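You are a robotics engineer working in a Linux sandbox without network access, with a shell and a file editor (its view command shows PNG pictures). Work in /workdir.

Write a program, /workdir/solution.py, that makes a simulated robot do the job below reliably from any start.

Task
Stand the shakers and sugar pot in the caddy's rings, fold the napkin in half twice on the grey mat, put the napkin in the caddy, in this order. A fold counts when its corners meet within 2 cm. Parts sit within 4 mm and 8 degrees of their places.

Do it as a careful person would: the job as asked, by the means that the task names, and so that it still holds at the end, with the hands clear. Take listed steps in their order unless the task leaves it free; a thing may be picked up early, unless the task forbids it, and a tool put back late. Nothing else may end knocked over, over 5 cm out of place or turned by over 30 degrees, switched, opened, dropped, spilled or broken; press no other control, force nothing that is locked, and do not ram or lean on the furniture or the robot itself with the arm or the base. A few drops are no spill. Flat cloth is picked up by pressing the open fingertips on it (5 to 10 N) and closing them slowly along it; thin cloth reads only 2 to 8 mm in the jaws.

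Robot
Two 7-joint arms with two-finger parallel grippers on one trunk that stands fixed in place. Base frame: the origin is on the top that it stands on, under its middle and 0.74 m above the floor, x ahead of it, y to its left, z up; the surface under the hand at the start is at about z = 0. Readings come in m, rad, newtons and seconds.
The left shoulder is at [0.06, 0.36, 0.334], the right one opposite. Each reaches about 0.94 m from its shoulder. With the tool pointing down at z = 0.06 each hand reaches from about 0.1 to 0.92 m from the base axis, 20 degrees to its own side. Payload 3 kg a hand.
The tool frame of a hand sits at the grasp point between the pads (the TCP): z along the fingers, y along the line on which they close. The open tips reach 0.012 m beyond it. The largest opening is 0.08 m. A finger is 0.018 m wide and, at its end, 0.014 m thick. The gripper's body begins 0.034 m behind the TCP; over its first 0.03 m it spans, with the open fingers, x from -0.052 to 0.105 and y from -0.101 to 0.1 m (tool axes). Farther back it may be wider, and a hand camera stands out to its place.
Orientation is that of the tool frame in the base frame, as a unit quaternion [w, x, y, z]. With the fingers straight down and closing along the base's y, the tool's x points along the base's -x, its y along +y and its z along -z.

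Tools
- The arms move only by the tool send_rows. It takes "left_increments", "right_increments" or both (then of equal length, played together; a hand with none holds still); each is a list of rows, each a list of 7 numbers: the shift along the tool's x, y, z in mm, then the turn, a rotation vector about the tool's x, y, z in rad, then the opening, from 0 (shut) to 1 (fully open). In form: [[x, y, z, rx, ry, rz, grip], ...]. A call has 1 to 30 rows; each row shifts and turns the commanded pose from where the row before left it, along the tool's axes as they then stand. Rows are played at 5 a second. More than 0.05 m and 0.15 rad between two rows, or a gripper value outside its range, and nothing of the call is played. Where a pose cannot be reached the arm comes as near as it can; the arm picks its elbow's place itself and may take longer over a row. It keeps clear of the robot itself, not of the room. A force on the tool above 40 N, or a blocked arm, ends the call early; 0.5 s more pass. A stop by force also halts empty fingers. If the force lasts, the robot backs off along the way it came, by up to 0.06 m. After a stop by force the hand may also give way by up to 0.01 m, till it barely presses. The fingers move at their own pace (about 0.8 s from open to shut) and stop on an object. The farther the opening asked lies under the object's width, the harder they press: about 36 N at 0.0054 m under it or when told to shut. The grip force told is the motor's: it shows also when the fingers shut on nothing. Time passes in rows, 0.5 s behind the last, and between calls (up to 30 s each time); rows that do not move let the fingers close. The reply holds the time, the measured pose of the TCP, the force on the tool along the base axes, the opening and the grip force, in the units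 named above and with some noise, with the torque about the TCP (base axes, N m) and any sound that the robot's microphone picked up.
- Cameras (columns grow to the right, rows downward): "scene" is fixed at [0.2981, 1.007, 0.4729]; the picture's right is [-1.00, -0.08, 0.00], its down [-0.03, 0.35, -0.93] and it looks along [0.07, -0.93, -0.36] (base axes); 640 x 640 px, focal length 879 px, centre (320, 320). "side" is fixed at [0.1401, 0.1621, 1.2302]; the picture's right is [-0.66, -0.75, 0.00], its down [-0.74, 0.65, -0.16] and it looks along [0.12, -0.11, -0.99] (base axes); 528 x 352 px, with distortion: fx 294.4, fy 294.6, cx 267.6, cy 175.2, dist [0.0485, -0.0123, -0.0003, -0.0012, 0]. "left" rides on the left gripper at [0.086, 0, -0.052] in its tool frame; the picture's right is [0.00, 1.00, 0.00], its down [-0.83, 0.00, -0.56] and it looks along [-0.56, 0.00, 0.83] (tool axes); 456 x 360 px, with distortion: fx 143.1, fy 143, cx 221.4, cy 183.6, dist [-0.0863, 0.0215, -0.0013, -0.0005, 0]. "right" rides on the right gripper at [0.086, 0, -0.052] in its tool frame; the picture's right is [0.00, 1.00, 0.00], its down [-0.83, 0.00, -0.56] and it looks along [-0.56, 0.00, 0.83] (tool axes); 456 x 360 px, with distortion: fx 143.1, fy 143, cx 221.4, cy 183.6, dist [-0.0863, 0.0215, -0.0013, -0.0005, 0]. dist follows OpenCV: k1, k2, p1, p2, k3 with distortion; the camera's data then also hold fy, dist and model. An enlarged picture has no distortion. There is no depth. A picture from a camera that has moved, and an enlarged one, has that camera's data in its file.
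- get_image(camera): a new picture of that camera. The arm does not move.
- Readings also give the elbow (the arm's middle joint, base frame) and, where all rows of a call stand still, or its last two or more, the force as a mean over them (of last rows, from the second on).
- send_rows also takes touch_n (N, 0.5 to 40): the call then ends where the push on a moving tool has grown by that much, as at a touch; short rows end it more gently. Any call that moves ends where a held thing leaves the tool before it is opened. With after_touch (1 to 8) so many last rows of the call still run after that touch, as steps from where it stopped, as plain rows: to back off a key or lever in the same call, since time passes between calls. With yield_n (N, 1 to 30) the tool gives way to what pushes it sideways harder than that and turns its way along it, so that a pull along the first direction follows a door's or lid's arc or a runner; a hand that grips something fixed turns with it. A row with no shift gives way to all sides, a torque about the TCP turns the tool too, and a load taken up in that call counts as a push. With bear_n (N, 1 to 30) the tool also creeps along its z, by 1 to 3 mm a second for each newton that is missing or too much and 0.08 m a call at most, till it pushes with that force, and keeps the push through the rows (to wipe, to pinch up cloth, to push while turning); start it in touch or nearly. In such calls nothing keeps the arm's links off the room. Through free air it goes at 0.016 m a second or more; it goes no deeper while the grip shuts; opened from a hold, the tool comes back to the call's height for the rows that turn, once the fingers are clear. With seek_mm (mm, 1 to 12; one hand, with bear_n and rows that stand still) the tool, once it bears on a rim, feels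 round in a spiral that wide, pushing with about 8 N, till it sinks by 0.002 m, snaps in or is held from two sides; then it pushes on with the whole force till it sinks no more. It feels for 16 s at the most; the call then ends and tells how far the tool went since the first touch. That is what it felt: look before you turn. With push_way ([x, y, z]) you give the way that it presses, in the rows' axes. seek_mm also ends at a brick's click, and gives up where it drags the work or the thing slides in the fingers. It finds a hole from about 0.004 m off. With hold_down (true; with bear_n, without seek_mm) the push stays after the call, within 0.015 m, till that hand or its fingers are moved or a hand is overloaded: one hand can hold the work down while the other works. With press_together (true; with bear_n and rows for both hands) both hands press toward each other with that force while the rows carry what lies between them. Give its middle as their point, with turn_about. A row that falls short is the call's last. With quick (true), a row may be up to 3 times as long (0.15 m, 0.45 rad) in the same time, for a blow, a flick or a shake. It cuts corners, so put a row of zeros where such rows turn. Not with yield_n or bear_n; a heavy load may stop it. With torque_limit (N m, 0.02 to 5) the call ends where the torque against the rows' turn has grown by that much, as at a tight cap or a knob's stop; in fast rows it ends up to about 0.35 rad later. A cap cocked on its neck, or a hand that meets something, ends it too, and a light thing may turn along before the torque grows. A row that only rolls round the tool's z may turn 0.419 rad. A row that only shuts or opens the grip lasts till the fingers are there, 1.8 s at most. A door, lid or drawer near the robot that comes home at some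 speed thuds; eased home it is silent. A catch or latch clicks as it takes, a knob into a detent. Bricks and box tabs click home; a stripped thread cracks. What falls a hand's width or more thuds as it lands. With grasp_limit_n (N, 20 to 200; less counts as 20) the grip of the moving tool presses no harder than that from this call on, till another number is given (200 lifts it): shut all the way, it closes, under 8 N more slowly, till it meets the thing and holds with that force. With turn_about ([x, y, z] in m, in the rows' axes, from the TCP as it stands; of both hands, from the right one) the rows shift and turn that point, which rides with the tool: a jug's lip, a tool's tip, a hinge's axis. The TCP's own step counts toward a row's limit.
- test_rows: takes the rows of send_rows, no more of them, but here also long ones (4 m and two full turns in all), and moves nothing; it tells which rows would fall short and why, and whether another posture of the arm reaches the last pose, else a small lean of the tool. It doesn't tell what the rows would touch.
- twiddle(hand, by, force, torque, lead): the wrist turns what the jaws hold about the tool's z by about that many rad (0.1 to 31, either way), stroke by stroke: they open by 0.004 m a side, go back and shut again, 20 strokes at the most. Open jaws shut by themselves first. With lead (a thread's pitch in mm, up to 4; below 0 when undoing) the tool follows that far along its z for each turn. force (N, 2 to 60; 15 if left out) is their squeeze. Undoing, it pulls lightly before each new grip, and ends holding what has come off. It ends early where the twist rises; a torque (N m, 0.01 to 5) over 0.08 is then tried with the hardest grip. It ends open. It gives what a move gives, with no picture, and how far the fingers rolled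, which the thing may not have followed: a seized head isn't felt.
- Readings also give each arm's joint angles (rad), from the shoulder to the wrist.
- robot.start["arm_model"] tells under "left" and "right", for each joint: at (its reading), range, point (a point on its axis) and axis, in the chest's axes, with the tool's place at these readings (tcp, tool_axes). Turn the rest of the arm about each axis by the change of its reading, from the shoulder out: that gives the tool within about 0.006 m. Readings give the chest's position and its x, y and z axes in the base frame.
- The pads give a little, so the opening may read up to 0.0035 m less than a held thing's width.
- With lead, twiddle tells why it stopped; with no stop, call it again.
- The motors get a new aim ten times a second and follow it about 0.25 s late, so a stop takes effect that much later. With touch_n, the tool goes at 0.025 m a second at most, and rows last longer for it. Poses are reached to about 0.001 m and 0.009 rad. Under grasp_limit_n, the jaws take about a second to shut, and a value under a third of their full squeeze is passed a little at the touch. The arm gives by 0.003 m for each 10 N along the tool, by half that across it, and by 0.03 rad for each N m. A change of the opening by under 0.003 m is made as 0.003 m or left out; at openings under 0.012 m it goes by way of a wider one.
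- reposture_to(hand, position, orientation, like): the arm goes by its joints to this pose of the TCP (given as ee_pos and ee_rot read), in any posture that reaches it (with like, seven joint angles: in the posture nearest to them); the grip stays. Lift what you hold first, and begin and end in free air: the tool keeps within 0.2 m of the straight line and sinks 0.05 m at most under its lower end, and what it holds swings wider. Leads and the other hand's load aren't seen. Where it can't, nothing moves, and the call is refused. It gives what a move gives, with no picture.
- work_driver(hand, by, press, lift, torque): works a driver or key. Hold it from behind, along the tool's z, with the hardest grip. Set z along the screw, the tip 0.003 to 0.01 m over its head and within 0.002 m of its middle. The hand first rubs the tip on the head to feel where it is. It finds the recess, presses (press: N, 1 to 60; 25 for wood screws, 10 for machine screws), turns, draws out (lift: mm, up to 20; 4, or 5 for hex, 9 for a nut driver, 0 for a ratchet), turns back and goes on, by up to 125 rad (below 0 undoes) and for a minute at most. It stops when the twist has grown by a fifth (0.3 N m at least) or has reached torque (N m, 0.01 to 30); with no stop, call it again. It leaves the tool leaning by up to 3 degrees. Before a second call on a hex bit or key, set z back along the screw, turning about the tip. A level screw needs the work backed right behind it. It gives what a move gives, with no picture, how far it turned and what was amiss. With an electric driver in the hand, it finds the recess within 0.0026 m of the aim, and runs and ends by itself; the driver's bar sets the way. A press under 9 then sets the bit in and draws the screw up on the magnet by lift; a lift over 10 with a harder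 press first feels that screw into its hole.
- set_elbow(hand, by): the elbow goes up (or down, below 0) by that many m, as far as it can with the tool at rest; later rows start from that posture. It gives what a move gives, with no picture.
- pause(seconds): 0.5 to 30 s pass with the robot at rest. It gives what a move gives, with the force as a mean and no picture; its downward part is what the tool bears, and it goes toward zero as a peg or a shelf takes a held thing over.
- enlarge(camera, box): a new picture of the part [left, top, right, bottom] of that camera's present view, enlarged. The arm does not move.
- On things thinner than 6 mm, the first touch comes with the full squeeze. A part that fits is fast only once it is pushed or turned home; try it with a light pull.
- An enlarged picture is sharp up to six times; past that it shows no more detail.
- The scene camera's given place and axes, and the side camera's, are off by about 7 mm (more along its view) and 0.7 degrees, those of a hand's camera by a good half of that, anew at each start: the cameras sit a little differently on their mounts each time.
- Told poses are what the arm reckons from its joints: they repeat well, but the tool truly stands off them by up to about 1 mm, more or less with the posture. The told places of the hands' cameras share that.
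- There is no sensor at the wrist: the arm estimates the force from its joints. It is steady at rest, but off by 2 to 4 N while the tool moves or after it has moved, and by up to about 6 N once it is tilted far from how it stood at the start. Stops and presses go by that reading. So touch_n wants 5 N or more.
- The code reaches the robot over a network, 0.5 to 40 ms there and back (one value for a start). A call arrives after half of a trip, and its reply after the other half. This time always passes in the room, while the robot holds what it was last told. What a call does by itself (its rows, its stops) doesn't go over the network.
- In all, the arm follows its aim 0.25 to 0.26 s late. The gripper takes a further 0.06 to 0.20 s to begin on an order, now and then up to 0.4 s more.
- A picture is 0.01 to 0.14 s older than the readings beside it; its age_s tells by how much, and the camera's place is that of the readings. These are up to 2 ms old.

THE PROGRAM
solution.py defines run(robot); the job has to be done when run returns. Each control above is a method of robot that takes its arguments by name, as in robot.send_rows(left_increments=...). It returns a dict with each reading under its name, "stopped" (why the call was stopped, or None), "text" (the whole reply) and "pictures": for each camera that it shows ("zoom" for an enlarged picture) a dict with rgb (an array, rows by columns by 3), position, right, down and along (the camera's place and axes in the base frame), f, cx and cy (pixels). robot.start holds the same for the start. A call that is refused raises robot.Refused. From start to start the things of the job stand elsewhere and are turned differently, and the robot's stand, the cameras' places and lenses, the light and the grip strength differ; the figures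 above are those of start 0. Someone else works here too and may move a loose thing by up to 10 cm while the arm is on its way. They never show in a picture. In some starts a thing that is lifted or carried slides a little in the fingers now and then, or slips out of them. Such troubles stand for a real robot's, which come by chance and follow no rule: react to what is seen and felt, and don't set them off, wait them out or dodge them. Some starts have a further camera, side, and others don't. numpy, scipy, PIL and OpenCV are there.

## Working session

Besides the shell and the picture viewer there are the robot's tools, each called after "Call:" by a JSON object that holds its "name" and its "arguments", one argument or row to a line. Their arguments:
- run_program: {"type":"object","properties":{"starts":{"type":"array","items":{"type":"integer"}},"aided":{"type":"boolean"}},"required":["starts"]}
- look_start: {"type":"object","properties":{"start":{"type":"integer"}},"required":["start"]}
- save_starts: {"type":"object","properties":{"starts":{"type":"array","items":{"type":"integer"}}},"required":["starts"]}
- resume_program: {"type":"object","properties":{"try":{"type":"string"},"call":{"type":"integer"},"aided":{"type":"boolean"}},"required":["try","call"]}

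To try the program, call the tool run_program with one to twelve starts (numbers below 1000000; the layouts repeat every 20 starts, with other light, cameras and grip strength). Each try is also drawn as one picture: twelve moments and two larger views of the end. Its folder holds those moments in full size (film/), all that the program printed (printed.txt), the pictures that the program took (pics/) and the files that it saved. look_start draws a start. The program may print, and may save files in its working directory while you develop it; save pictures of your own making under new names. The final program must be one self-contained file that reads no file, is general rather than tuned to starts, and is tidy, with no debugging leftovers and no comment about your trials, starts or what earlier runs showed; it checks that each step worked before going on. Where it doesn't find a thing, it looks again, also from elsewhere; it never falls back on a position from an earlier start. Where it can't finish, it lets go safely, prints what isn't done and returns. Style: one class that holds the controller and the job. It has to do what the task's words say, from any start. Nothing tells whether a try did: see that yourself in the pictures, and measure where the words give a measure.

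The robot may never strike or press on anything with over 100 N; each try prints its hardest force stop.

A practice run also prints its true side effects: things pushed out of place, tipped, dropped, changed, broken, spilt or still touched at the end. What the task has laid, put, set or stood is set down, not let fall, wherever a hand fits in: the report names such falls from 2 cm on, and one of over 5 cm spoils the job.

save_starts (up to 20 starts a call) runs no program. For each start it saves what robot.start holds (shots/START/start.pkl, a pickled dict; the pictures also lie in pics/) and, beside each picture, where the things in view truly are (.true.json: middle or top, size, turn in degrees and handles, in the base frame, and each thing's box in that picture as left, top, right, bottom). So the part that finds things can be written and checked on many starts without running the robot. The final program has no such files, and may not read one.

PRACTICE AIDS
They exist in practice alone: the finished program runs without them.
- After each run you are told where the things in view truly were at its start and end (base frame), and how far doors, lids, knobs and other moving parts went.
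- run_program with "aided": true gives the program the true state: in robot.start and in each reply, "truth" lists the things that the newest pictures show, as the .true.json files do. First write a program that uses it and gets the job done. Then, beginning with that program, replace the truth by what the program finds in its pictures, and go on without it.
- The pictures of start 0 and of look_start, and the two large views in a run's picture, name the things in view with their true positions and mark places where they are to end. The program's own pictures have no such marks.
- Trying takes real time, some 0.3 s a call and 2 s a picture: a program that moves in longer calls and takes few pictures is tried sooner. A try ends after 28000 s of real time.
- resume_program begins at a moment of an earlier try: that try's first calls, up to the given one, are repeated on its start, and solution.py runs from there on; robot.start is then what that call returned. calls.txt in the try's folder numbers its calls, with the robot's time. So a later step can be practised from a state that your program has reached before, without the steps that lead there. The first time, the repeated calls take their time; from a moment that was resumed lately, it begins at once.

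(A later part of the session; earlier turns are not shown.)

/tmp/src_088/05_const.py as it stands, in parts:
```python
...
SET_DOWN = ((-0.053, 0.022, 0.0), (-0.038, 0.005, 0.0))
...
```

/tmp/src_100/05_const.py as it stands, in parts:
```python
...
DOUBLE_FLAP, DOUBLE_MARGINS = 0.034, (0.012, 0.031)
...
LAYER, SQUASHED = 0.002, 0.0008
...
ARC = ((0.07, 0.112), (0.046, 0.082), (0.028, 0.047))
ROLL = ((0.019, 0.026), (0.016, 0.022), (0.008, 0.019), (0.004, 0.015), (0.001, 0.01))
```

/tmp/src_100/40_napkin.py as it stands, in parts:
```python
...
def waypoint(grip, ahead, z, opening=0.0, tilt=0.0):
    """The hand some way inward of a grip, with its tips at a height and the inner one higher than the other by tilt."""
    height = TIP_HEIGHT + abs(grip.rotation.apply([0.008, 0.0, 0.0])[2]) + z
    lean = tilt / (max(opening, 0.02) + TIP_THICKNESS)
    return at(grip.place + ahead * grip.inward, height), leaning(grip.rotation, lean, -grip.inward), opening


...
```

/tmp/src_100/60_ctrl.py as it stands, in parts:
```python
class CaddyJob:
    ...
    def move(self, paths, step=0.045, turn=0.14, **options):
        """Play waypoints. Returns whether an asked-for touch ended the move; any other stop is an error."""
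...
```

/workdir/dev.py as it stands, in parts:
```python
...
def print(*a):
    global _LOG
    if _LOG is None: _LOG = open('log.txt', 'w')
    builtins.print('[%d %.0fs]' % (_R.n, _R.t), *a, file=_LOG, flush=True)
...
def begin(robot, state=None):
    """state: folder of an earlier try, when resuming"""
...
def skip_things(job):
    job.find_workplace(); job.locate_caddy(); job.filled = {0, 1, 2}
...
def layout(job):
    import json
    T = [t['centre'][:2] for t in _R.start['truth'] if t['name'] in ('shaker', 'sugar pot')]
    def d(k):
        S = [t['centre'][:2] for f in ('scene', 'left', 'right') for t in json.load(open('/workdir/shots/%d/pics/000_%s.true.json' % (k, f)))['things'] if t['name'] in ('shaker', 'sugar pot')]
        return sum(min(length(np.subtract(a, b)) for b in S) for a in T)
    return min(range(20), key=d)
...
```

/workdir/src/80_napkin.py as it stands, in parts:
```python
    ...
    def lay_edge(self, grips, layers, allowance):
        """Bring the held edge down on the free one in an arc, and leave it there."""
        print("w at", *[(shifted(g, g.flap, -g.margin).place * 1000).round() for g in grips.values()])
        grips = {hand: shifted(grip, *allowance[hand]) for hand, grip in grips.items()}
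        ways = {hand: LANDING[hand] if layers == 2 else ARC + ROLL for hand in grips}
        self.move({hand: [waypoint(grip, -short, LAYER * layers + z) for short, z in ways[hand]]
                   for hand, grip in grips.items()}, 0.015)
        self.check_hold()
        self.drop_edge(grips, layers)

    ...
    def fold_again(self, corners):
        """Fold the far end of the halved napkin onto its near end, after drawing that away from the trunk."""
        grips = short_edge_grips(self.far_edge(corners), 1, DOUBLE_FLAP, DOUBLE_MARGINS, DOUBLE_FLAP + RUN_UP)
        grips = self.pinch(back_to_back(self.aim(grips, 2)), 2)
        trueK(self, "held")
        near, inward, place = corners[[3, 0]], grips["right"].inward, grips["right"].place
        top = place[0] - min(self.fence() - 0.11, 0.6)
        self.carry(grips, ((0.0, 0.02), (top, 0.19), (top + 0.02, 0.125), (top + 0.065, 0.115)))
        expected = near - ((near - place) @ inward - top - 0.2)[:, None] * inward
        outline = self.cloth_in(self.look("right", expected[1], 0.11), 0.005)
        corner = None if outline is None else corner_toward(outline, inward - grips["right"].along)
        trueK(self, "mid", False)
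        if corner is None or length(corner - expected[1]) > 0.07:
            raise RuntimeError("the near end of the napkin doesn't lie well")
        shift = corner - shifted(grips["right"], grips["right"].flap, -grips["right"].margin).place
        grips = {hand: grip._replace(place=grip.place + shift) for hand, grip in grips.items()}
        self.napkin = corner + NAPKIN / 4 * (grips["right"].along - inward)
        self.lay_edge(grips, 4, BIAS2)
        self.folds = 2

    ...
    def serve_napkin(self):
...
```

Call:
{"name": "run_program", "arguments": {
  "starts": [0,2,3,4,5,6,7,8,9,10,11,12],
  "aided": true
}}

```text
start 0: the program ran to its end; ended at 166 s after 81 calls; force stops 0; side effects: none; picture: runs/103_start0/film.png
truly, at the start (base frame, m): shaker middle [0.137, 0.21, 0.037], turned 102.0 degrees; shaker middle [0.464, 0.287, 0.037], turned 108.0 degrees; sugar pot middle [0.249, 0.316, 0.037], turned 91.0 degrees; napkin middle [0.276, 0.108, 0.014], its own corners [[0.219, 0.187, 0.001], [0.19, 0.031, 0.001], [0.351, 0.022, 0.001], [0.353, 0.205, 0.001]], 30% lying open; grey mat top [0.4, -0.285, 0.0], turned 90.0 degrees; caddy top [0.575, 0.125, 0.005], turned 90.0 degrees; caddy middle [0.544, 0.125, 0.013], turned 90.0 degrees
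truly, at the end (base frame, m): shaker middle [0.137, 0.21, 0.037], turned 102.0 degrees; shaker middle [0.464, 0.287, 0.037], turned 108.0 degrees; sugar pot middle [0.249, 0.316, 0.037], turned 91.0 degrees; napkin middle [0.407, -0.2, 0.003], its own corners [[0.248, -0.296, 0.013], [0.239, -0.283, 0.008], [0.569, -0.278, 0.012], [0.578, -0.26, 0.001]], 51% lying open; grey mat top [0.4, -0.285, 0.0], turned 90.0 degrees; caddy top [0.575, 0.125, 0.005], turned 90.0 degrees

start 2: the program ran to its end; ended at 162 s after 80 calls; force stops 0; side effects: none; picture: runs/103_start2/film.png
truly, at the start (base frame, m): shaker middle [0.093, 0.122, 0.037], turned 121.0 degrees; shaker middle [0.362, 0.236, 0.037], turned 91.0 degrees; sugar pot middle [0.284, 0.255, 0.037], turned 125.0 degrees; napkin middle [0.276, 0.108, 0.014], its own corners [[0.219, 0.187, 0.001], [0.19, 0.031, 0.001], [0.351, 0.022, 0.001], [0.353, 0.205, 0.001]], 30% lying open; grey mat top [0.4, -0.285, 0.0], turned 90.0 degrees; caddy top [0.575, 0.125, 0.005], turned 90.0 degrees; caddy middle [0.544, 0.125, 0.013], turned 90.0 degrees
truly, at the end (base frame, m): shaker middle [0.093, 0.122, 0.037], turned 121.0 degrees; shaker middle [0.362, 0.236, 0.037], turned 91.0 degrees; sugar pot middle [0.284, 0.255, 0.037], turned 125.0 degrees; napkin middle [0.407, -0.197, 0.003], its own corners [[0.245, -0.299, 0.012], [0.242, -0.281, 0.008], [0.572, -0.265, 0.014], [0.577, -0.262, 0.009]], 51% lying open; grey mat top [0.4, -0.285, 0.0], turned 90.0 degrees; caddy top [0.575, 0.125, 0.005], turned 90.0 degrees

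start 3: the program ran to its end; ended at 163 s after 81 calls; force stops 0; side effects: none; picture: runs/103_start3/film.png
truly, at the start (base frame, m): shaker middle [0.132, 0.166, 0.037], turned 78.0 degrees; shaker middle [0.346, 0.255, 0.037], turned 122.0 degrees; sugar pot middle [0.369, 0.358, 0.037], turned 122.0 degrees; napkin middle [0.276, 0.108, 0.014], its own corners [[0.219, 0.187, 0.001], [0.19, 0.031, 0.001], [0.351, 0.022, 0.001], [0.353, 0.205, 0.001]], 30% lying open; grey mat top [0.4, -0.285, 0.0], turned 90.0 degrees; caddy top [0.575, 0.125, 0.005], turned 90.0 degrees; caddy middle [0.544, 0.125, 0.013], turned 90.0 degrees
truly, at the end (base frame, m): shaker middle [0.132, 0.166, 0.037], turned 78.0 degrees; shaker middle [0.346, 0.255, 0.037], turned 122.0 degrees; sugar pot middle [0.369, 0.358, 0.037], turned 122.0 degrees; napkin middle [0.405, -0.202, 0.003], its own corners [[0.246, -0.308, 0.01], [0.242, -0.292, 0.007], [0.571, -0.267, 0.015], [0.577, -0.261, 0.01]], 51% lying open; grey mat top [0.4, -0.285, 0.0], turned 90.0 degrees; caddy top [0.575, 0.125, 0.005], turned 90.0 degrees

start 4: the program ran to its end; ended at 168 s after 81 calls; force stops 0; side effects: none; picture: runs/103_start4/film.png
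truly, at the start (base frame, m): shaker middle [0.144, 0.21, 0.037], turned 123.0 degrees; shaker middle [0.272, 0.238, 0.037], turned 83.0 degrees; sugar pot middle [0.324, 0.335, 0.037], turned 128.0 degrees; napkin middle [0.276, 0.108, 0.014], its own corners [[0.219, 0.187, 0.001], [0.19, 0.031, 0.001], [0.351, 0.022, 0.001], [0.353, 0.205, 0.001]], 30% lying open; grey mat top [0.4, -0.285, 0.0], turned 90.0 degrees; caddy top [0.575, 0.125, 0.005], turned 90.0 degrees; caddy middle [0.544, 0.125, 0.013], turned 90.0 degrees
truly, at the end (base frame, m): shaker middle [0.144, 0.21, 0.037], turned 123.0 degrees; shaker middle [0.272, 0.238, 0.037], turned 83.0 degrees; sugar pot middle [0.324, 0.335, 0.037], turned 128.0 degrees; napkin middle [0.407, -0.201, 0.003], its own corners [[0.245, -0.298, 0.011], [0.24, -0.286, 0.007], [0.571, -0.277, 0.012], [0.578, -0.261, 0.004]], 52% lying open; grey mat top [0.4, -0.285, 0.0], turned 90.0 degrees; caddy top [0.575, 0.125, 0.005], turned 90.0 degrees

start 5: the program ran to its end; ended at 160 s after 81 calls; force stops 0; side effects: none; picture: runs/103_start5/film.png
truly, at the start (base frame, m): shaker middle [0.239, 0.242, 0.037], turned 112.0 degrees; shaker middle [0.349, 0.246, 0.037], turned 105.0 degrees; sugar pot middle [0.331, 0.344, 0.037], turned 70.0 degrees; napkin middle [0.276, 0.108, 0.014], its own corners [[0.219, 0.187, 0.001], [0.19, 0.031, 0.001], [0.351, 0.022, 0.001], [0.353, 0.205, 0.001]], 30% lying open; grey mat top [0.4, -0.285, 0.0], turned 90.0 degrees; caddy top [0.575, 0.125, 0.005], turned 90.0 degrees; caddy middle [0.544, 0.125, 0.013], turned 90.0 degrees
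truly, at the end (base frame, m): shaker middle [0.239, 0.242, 0.037], turned 112.0 degrees; shaker middle [0.349, 0.246, 0.037], turned 105.0 degrees; sugar pot middle [0.331, 0.344, 0.037], turned 70.0 degrees; napkin middle [0.407, -0.201, 0.003], its own corners [[0.247, -0.306, 0.011], [0.245, -0.288, 0.007], [0.571, -0.266, 0.015], [0.578, -0.262, 0.011]], 50% lying open; grey mat top [0.4, -0.285, 0.0], turned 90.0 degrees; caddy top [0.575, 0.125, 0.005], turned 90.0 degrees

start 6: the program ran to its end; ended at 158 s after 80 calls; force stops 0; side effects: none; picture: runs/103_start6/film.png
truly, at the start (base frame, m): shaker middle [0.125, 0.162, 0.037], turned 93.0 degrees; shaker middle [0.314, 0.233, 0.037], turned 103.0 degrees; sugar pot middle [0.402, 0.348, 0.037], turned 111.0 degrees; napkin middle [0.276, 0.108, 0.014], its own corners [[0.219, 0.187, 0.001], [0.19, 0.031, 0.001], [0.351, 0.022, 0.001], [0.353, 0.205, 0.001]], 30% lying open; grey mat top [0.4, -0.285, 0.0], turned 90.0 degrees; caddy top [0.575, 0.125, 0.005], turned 90.0 degrees; caddy middle [0.544, 0.125, 0.013], turned 90.0 degrees
truly, at the end (base frame, m): shaker middle [0.125, 0.162, 0.037], turned 93.0 degrees; shaker middle [0.314, 0.233, 0.037], turned 103.0 degrees; sugar pot middle [0.402, 0.348, 0.037], turned 111.0 degrees; napkin middle [0.409, -0.203, 0.003], its own corners [[0.252, -0.308, 0.01], [0.247, -0.291, 0.01], [0.575, -0.267, 0.014], [0.58, -0.263, 0.01]], 50% lying open; grey mat top [0.4, -0.285, 0.0], turned 90.0 degrees; caddy top [0.575, 0.125, 0.005], turned 90.0 degrees

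start 7: the program ran to its end; ended at 173 s after 81 calls; force stops 0; side effects: none; picture: runs/103_start7/film.png
truly, at the start (base frame, m): shaker middle [0.125, 0.198, 0.037], turned 65.0 degrees; shaker middle [0.417, 0.291, 0.037], turned 123.0 degrees; sugar pot middle [0.284, 0.267, 0.037], turned 100.0 degrees; napkin middle [0.276, 0.108, 0.014], its own corners [[0.219, 0.187, 0.001], [0.19, 0.031, 0.001], [0.351, 0.022, 0.001], [0.353, 0.205, 0.001]], 30% lying open; grey mat top [0.4, -0.285, 0.0], turned 90.0 degrees; caddy top [0.575, 0.125, 0.005], turned 90.0 degrees; caddy middle [0.544, 0.125, 0.013], turned 90.0 degrees
truly, at the end (base frame, m): shaker middle [0.125, 0.198, 0.037], turned 65.0 degrees; shaker middle [0.417, 0.291, 0.037], turned 123.0 degrees; sugar pot middle [0.284, 0.267, 0.037], turned 100.0 degrees; napkin middle [0.41, -0.203, 0.003], its own corners [[0.249, -0.297, 0.011], [0.244, -0.29, 0.008], [0.572, -0.284, 0.008], [0.581, -0.264, 0.003]], 53% lying open; grey mat top [0.4, -0.285, 0.0], turned 90.0 degrees; caddy top [0.575, 0.125, 0.005], turned 90.0 degrees

start 8: the program ran to its end; ended at 164 s after 81 calls; force stops 0; side effects: none; picture: runs/103_start8/film.png
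truly, at the start (base frame, m): shaker middle [0.129, 0.158, 0.037], turned 82.0 degrees; shaker middle [0.294, 0.255, 0.037], turned 126.0 degrees; sugar pot middle [0.411, 0.356, 0.037], turned 107.0 degrees; napkin middle [0.276, 0.108, 0.014], its own corners [[0.219, 0.187, 0.001], [0.19, 0.031, 0.001], [0.351, 0.022, 0.001], [0.353, 0.205, 0.001]], 30% lying open; grey mat top [0.4, -0.285, 0.0], turned 90.0 degrees; caddy top [0.575, 0.125, 0.005], turned 90.0 degrees; caddy middle [0.544, 0.125, 0.013], turned 90.0 degrees
truly, at the end (base frame, m): shaker middle [0.129, 0.158, 0.037], turned 82.0 degrees; shaker middle [0.294, 0.255, 0.037], turned 126.0 degrees; sugar pot middle [0.411, 0.356, 0.037], turned 107.0 degrees; napkin middle [0.407, -0.198, 0.003], its own corners [[0.248, -0.304, 0.011], [0.242, -0.283, 0.008], [0.572, -0.263, 0.013], [0.577, -0.26, 0.01]], 51% lying open; grey mat top [0.4, -0.285, 0.0], turned 90.0 degrees; caddy top [0.575, 0.125, 0.005], turned 90.0 degrees

start 9: the program ran to its end; ended at 166 s after 81 calls; force stops 0; side effects: none; picture: runs/103_start9/film.png
truly, at the start (base frame, m): shaker middle [0.17, 0.244, 0.037], turned 77.0 degrees; shaker middle [0.234, 0.257, 0.037], turned 87.0 degrees; sugar pot middle [0.266, 0.326, 0.037], turned 115.0 degrees; napkin middle [0.276, 0.108, 0.014], its own corners [[0.219, 0.187, 0.001], [0.19, 0.031, 0.001], [0.351, 0.022, 0.001], [0.353, 0.205, 0.001]], 30% lying open; grey mat top [0.4, -0.285, 0.0], turned 90.0 degrees; caddy top [0.575, 0.125, 0.005], turned 90.0 degrees; caddy middle [0.544, 0.125, 0.013], turned 90.0 degrees
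truly, at the end (base frame, m): shaker middle [0.17, 0.244, 0.037], turned 77.0 degrees; shaker middle [0.234, 0.257, 0.037], turned 87.0 degrees; sugar pot middle [0.266, 0.326, 0.037], turned 115.0 degrees; napkin middle [0.407, -0.198, 0.003], its own corners [[0.247, -0.301, 0.012], [0.243, -0.283, 0.008], [0.57, -0.265, 0.015], [0.578, -0.26, 0.009]], 51% lying open; grey mat top [0.4, -0.285, 0.0], turned 90.0 degrees; caddy top [0.575, 0.125, 0.005], turned 90.0 degrees

start 10: the program ran to its end; ended at 169 s after 81 calls; force stops 0; side effects: none; picture: runs/103_start10/film.png
truly, at the start (base frame, m): shaker middle [0.123, 0.161, 0.037], turned 78.0 degrees; shaker middle [0.363, 0.246, 0.037], turned 99.0 degrees; sugar pot middle [0.377, 0.341, 0.037], turned 104.0 degrees; napkin middle [0.276, 0.108, 0.014], its own corners [[0.219, 0.187, 0.001], [0.19, 0.031, 0.001], [0.351, 0.022, 0.001], [0.353, 0.205, 0.001]], 30% lying open; grey mat top [0.4, -0.285, 0.0], turned 90.0 degrees; caddy top [0.575, 0.125, 0.005], turned 90.0 degrees; caddy middle [0.544, 0.125, 0.013], turned 90.0 degrees
truly, at the end (base frame, m): shaker middle [0.123, 0.161, 0.037], turned 78.0 degrees; shaker middle [0.363, 0.246, 0.037], turned 99.0 degrees; sugar pot middle [0.377, 0.341, 0.037], turned 104.0 degrees; napkin middle [0.409, -0.199, 0.003], its own corners [[0.248, -0.298, 0.012], [0.244, -0.287, 0.007], [0.574, -0.268, 0.015], [0.579, -0.26, 0.01]], 50% lying open; grey mat top [0.4, -0.285, 0.0], turned 90.0 degrees; caddy top [0.575, 0.125, 0.005], turned 90.0 degrees

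start 11: the program ran to its end; ended at 165 s after 81 calls; force stops 0; side effects: none; picture: runs/103_start11/film.png
truly, at the start (base frame, m): shaker middle [0.244, 0.311, 0.037], turned 69.0 degrees; shaker middle [0.311, 0.247, 0.037], turned 105.0 degrees; sugar pot middle [0.321, 0.332, 0.037], turned 118.0 degrees; napkin middle [0.276, 0.108, 0.014], its own corners [[0.219, 0.187, 0.001], [0.19, 0.031, 0.001], [0.351, 0.022, 0.001], [0.353, 0.205, 0.001]], 30% lying open; grey mat top [0.4, -0.285, 0.0], turned 90.0 degrees; caddy top [0.575, 0.125, 0.005], turned 90.0 degrees; caddy middle [0.544, 0.125, 0.013], turned 90.0 degrees
truly, at the end (base frame, m): shaker middle [0.244, 0.311, 0.037], turned 69.0 degrees; shaker middle [0.311, 0.247, 0.037], turned 105.0 degrees; sugar pot middle [0.321, 0.332, 0.037], turned 118.0 degrees; napkin middle [0.405, -0.198, 0.003], its own corners [[0.248, -0.306, 0.012], [0.243, -0.282, 0.009], [0.57, -0.26, 0.014], [0.577, -0.258, 0.011]], 51% lying open; grey mat top [0.4, -0.285, 0.0], turned 90.0 degrees; caddy top [0.575, 0.125, 0.005], turned 90.0 degrees

start 12: the program ran to its end; ended at 231 s after 108 calls; force stops 0; side effects: none; picture: runs/103_start12/film.png
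truly, at the start (base frame, m): shaker middle [0.131, 0.253, 0.037], turned 100.0 degrees; shaker middle [0.294, 0.264, 0.037], turned 99.0 degrees; sugar pot middle [0.385, 0.342, 0.037], turned 108.0 degrees; napkin middle [0.276, 0.108, 0.014], its own corners [[0.219, 0.187, 0.001], [0.19, 0.031, 0.001], [0.351, 0.022, 0.001], [0.353, 0.205, 0.001]], 30% lying open; grey mat top [0.4, -0.285, 0.0], turned 90.0 degrees; caddy top [0.575, 0.125, 0.005], turned 90.0 degrees; caddy middle [0.544, 0.125, 0.013], turned 90.0 degrees
truly, at the end (base frame, m): shaker middle [0.131, 0.253, 0.037], turned 100.0 degrees; shaker middle [0.294, 0.264, 0.037], turned 99.0 degrees; sugar pot middle [0.385, 0.342, 0.037], turned 108.0 degrees; napkin middle [0.466, -0.225, 0.002], its own corners [[0.274, -0.376, 0.012], [0.312, -0.05, 0.001], [0.646, -0.097, 0.001], [0.584, -0.372, 0.01]], 94% lying open; grey mat top [0.4, -0.285, 0.0], turned 90.0 degrees; caddy top [0.575, 0.125, 0.005], turned 90.0 degrees; folded purple t-shirt middle [0.541, -0.694, 0.052], turned -90.0 degrees; folded purple t-shirt middle [0.547, -0.7, 0.031], turned -89.0 degrees; folded purple t-shirt middle [0.55, -0.695, 0.01], turned -91.0 degrees
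EXC RuntimeError: the napkin isn't folded and in the caddy
```

```bash
cd /workdir; python3 st.py 103; python3 s3.py 103; python3 ov.py 6 .001 seen1 '103_*'
```

```text
0 0: n4 F1(-9 13 -5)(-9 -18 11)
2 1: n4 F1(-3 18 -4)(-5 -3 5)
3 2: n4 F1(-4 16 -3)(-6 -6 5)
4 0: n4 F1(-5 12 -4)(-7 -16 8)
5 1: n4 F1(-2 18 -4)(-7 -4 4)
6 2: n4 F1(-5 17 0)(-5 -4 4)
7 0: n4 F1(-5 7 -3)(-9 -20 5)
8 1: n4 F1(-6 21 -3)(-5 -3 3)
9 2: n4 F1(-4 18 -4)(-8 -5 6)
10 0: n4 F1(-4 11 -5)(-5 -8 5)
11 1: n4 F1(-5 24 -3)(-7 -2 3)
12 2: n7
103  0 |1 aim(1 -1) w2.2 (-9 3 13)(-6 5 8) |2 aim(1 0) w2.2 (-18 51 5)(-13 16 26)(-9 -1 15)(-7 -1 12)
103  2 |1 aim(1 -1) w2.2 (-8 0 13)(-6 3 8) |2 aim(3 0) w2.2 (-15 51 4)(-10 10 17)(-8 11 16)(-9 12 14)
103  3 |1 aim(-3 3) w2.1 (-10 -4 11)(-8 -2 7) |2 aim(1 0) w1.9 (-21 52 4)(-13 12 19)(-12 11 16)(-13 12 15)
103  4 |1 aim(-1 1) w2.0 (-10 2 13)(-9 5 7) |2 aim(0 3) w2.0 (-13 32 4)(-13 18 25)(-11 -1 13)(-9 0 12)
103  5 |1 aim(-1 1) w2.2 (-9 1 13)(-7 3 7) |2 aim(0 4) w2.3 (-17 50 3)(-10 8 16)(-8 11 15)(-9 13 15)
103  6 |1 aim(-2 0) w2.0 (-7 -2 14)(-4 -1 10) |2 aim(-1 2) w2.0 (-19 51 4)(-11 9 18)(-9 11 15)(-10 13 14)
103  7 |1 aim(-2 1) w1.8 (-10 1 14)(-7 1 8) |2 aim(4 4) w2.3 (-12 48 4)(-10 16 25)(-6 -4 9)(-7 -3 8)
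103  8 |1 aim(-2 1) w2.1 (-10 0 13)(-7 3 8) |2 aim(2 1) w2.1 (-18 52 5)(-12 8 15)(-10 11 14)(-11 13 13)
103  9 |1 aim(1 1) w1.9 (-7 0 13)(-5 2 8) |2 aim(2 2) w2.2 (-15 50 4)(-10 12 21)(-8 12 17)(-9 13 15)
103 10 |1 aim(0 2) w2.0 (-8 1 12)(-5 2 7) |2 aim(1 2) w2.3 (-18 51 5)(-11 14 22)(-10 9 17)(-9 10 15)
103 11 |1 aim(0 0) w2.1 (-7 2 14)(-4 3 9) |2 aim(1 -1) w2.1 (-19 51 4)(-13 11 19)(-11 13 16)(-11 15 14)
```

View /workdir/v/m.png

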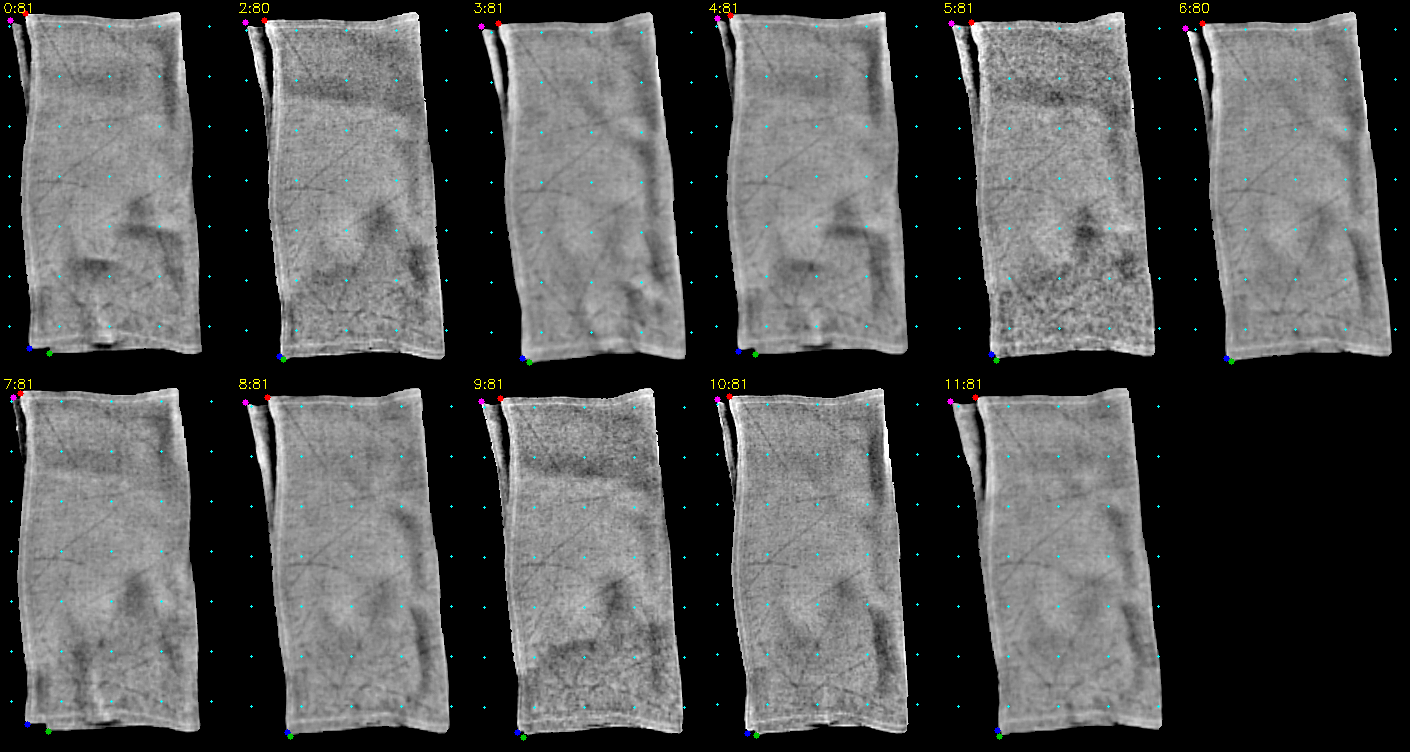

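```bash
cd /workdir; python3 - <<'E'
s=open('src/80_napkin.py').read()
s=s.replace('''ways = {hand: LANDING[hand] if layers == 2 else ARC + ROLL for hand in grips}
        self.move({hand: [waypoint(grip, -short, LAYER * layers + z) for short, z in ways[hand]]''','''self.move({hand: [waypoint(grip, -short, LAYER * layers + z) for short, z in LANDING[layers]]''')
s=s.replace("(top + 0.02, 0.125), (top + 0.065, 0.115)))","(top + 0.02, 0.125), (top + 0.04, 0.115)))")
open('src/80_napkin.py','w').write(s)
E
cat > e.py <<'E'
PICS = False; LAST = 3
@guarded
def run(robot):
    global FOLD_MARGINS, DOUBLE_FLAP, DOUBLE_MARGINS, TRANSFER, BIAS1, BIAS2, PIN, SET_DOWN, LANDING, SPEED, SLIDE, DRAG_MARGIN
    job = begin(robot); k = [0, 2, 3, 4, 5, 6, 7, 8, 9, 10, 11, 12].index(layout(job))
    BIAS1 = {"left": (.010, -.007), "right": (0.0, 0.003)}; BIAS2 = {"left": (.013, .001), "right": (.010, -.001)}
    FOLD_MARGINS = (.04, .04); PIN = .0015; DOUBLE_FLAP = .036; DOUBLE_MARGINS = (.012, .032)
    MID = ((.115, .10), (.085, .07), (.058, .043), (.036, .026), (.026, .022), (.016, .019), (.007, .015), (.001, .01))
    UPPER = ((.10, .105), (.072, .075), (.048, .047), (.03, .028), (.022, .022), (.014, .019), (.006, .015), (.001, .01))
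    LANDING = {2: [MID, UPPER][k % 2], 4: [ARC + ROLL, UPPER, MID][k // 2 % 3]}
    SPEED = .0045; SLIDE, DRAG_MARGIN = 1, .025
    TRANSFER = (.018, .022, .005, .08); SET_DOWN = (.01, .015, .002); print("VAR", k % 2, k // 2 % 3)
    skip_things(job); job.serve_napkin()
E
sh mk.sh; grep -v "pic \|K [a-r]" runs/103_start12/log.txt | cut -c1-210 | head -50; python3 sv.py 7 200 0 103_start12 102_start7
```

```text
[0 0s] VAR 2
[22 37s] K seen0 [[219, 187, 1], [190, 31, 1], [351, 22, 1], [353, 205, 1]] open 0.3 top 0.043 gaps [159, 183, 135, 161, 211, 238]
[22 37s] open 0.29 False [([192, 32], np.float64(0.6)), ([381, 28], np.float64(0.56)), ([373, 140], np.float64(0.22)), ([351, 200], np.float64(0.76)), ([199, 201], np.float64(0.28)), ([169, 179], np.float64(0.4
[28 51s] K seen0 [[259, -86, 6], [251, -409, 1], [510, -438, 1], [497, -118, 1]] open 0.77 top 0.026 gaps [323, 320, 240, 261, 432, 381]
[28 51s] open 0.75 False [([252, -408], np.float64(0.86)), ([547, -430], np.float64(0.88)), ([257, -87], np.float64(0.58)), ([498, -125], 0.0)]
[31 60s] w stretch [(np.float64(0.0138), 1.1), (np.float64(0.0154), 5.5)]
[35 68s] K seen0 [[322, -30, 1], [281, -366, 1], [529, -404, 1], [560, -84, 1]] open 0.8 top 0.026 gaps [338, 321, 244, 251, 427, 397]
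[35 68s] open 0.78 False [([281, -367], np.float64(0.75)), ([568, -404], np.float64(0.76)), ([323, -34], np.float64(0.84)), ([572, -106], 0.0)]
[38 78s] press [(np.float64(0.0144), 8.3, 0.309), (np.float64(0.0148), 7.2, 0.634)]
[39 79s] w pinch [0.0024, 0.0036]
[39 79s] tcp [[0.3366, -0.0723, 0.0255], [0.5485, -0.1388, 0.0261]]
[41 83s]    >> swing stopped in row 1 (right hand): the force on the tool changed by as much as was asked; the commanded pose now lies on the row's line, as far along as the tool got
[42 85s]    >> swing stopped in row 1 (right hand): the force on the tool changed by as much as was asked; the commanded pose now lies on the row's line, as far along as the tool got
[42 85s] w span [0.2778 0.0012] [[-0.8, 1.0, 0.2], [-0.8, 0.4, -0.2]]
[48 98s] w pin [(np.float64(0.0155), 6.8, 0.826), (np.float64(0.0164), 6.9, 0.531)]
[50 100s] K smoothed [[312, -379, 13], [391, -63, 2], [662, -111, 1], [621, -425, 1]] open 0.88 top 0.031 gaps [326, 317, 313, 275, 441, 429]
[53 107s] K seen0 [[312, -379, 13], [391, -63, 2], [662, -111, 1], [621, -425, 1]] open 0.88 top 0.031 gaps [326, 317, 313, 275, 441, 429]
[53 107s] open 0.87 False [([315, -382], np.float64(0.62)), ([637, -423], np.float64(0.22)), ([659, -114], np.float64(0.83)), ([391, -65], np.float64(0.86))]
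[56 116s] w stretch [(np.float64(0.0143), 5.1), (np.float64(0.014), 4.3)]
[60 124s] K seen0 [[320, -359, 13], [379, -36, 2], [704, -80, 1], [632, -391, 1]] open 0.95 top 0.013 gaps [329, 319, 314, 328, 475, 436]
[60 124s] open 0.93 False [([322, -360], np.float64(0.75)), ([647, -390], np.float64(0.19)), ([701, -86], np.float64(0.66)), ([378, -40], np.float64(0.84))]
[63 135s] press [(np.float64(0.0136), 5.4, 0.991), (np.float64(0.0132), 4.8, 0.504)]
[64 136s] w pinch [0.0024, 0.0026]
[64 136s] tcp [[0.3496, -0.3293, 0.0238], [0.6237, -0.3565, 0.0251]]
[66 142s]    >> swing stopped in row 1 (right hand): the force on the tool changed by as much as was asked; the commanded pose now lies on the row's line, as far along as the tool got
[66 142s] w span [ 0.2986 -0.0002] [[-1.5, -0.7, 0.8], [0.1, 0.5, 1.2]]
[72 154s] w pin [(np.float64(0.0164), 7.3, 0.846), (np.float64(0.016), 6.9, 0.449)]
[74 157s] K smoothed [[271, -383, 6], [285, -55, 2], [619, -56, 1], [585, -365, 1]] open 0.97 top 0.01 gaps [328, 311, 315, 334, 478, 431]
[77 164s] K seen0 [[271, -383, 6], [285, -55, 2], [619, -56, 1], [585, -365, 1]] open 0.97 top 0.01 gaps [328, 311, 315, 334, 478, 431]
[77 164s] open 0.96 False [([272, -385], np.float64(0.92)), ([607, -367], np.float64(0.16)), ([619, -60], np.float64(0.77)), ([285, -57], np.float64(0.79))]
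[80 174s] press [(np.float64(0.0135), 8.0, 0.365), (np.float64(0.0133), 6.6, 0.614)]
[81 175s] w pinch [0.0022, 0.0019]
[81 175s] tcp [[0.3033, -0.0937, 0.0246], [0.5976, -0.0947, 0.0236]]
[83 180s]    >> swing stopped in row 1 (right hand): the force on the tool changed by as much as was asked; the commanded pose now lies on the row's line, as far along as the tool got
[83 180s] w span [0.3047 0.0007] [[2.4, -1.2, 0.6], [-3.0, 0.3, 0.0]]
[89 193s] w pin [(np.float64(0.0169), 7.4, 0.815), (np.float64(0.0163), 9.6, 0.457)]
[91 194s] K smoothed [[261, -50, 1], [272, -371, 14], [609, -373, 12], [579, -66, 13]] open 0.97 top 0.014 gaps [321, 308, 319, 337, 475, 433]
[94 201s] K seen0 [[261, -50, 1], [272, -371, 14], [609, -373, 12], [579, -66, 13]] open 0.97 top 0.014 gaps [321, 308, 319, 337, 475, 433]
[94 201s] open 0.96 False [([270, -376], np.float64(0.75)), ([610, -378], np.float64(0.7)), ([260, -55], np.float64(0.82)), ([594, -64], 0.0)]
[97 211s] press [(np.float64(0.0133), 11.0, 0.333), (np.float64(0.0132), 4.5, 0.579)]
[98 212s] w pinch [0.0024, 0.0029]
[98 212s] tcp [[0.2834, -0.088, 0.0245], [0.5737, -0.1002, 0.0245]]
[100 216s]    >> swing stopped in row 1 (left hand): the force on the tool changed by as much as was asked; the commanded pose now lies on the row's line, as far along as the tool got
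[100 216s] w span [0.3076 0.0004] [[2.2, 0.5, -0.6], [-3.0, -0.1, -0.2]]
[106 229s] w pin [(np.float64(0.0161), 8.0, 0.834), (np.float64(0.016), 7.7, 0.475)]
[108 231s] K smoothed [[274, -376, 12], [312, -50, 1], [646, -97, 1], [584, -372, 10]] open 0.94 top 0.015 gaps [328, 282, 310, 337, 465, 422]
[108 231s] Traceback (most recent call last):
  File "solution.py", line 1546, in run
    try: f(robot)
         ~^^^^^^^
```

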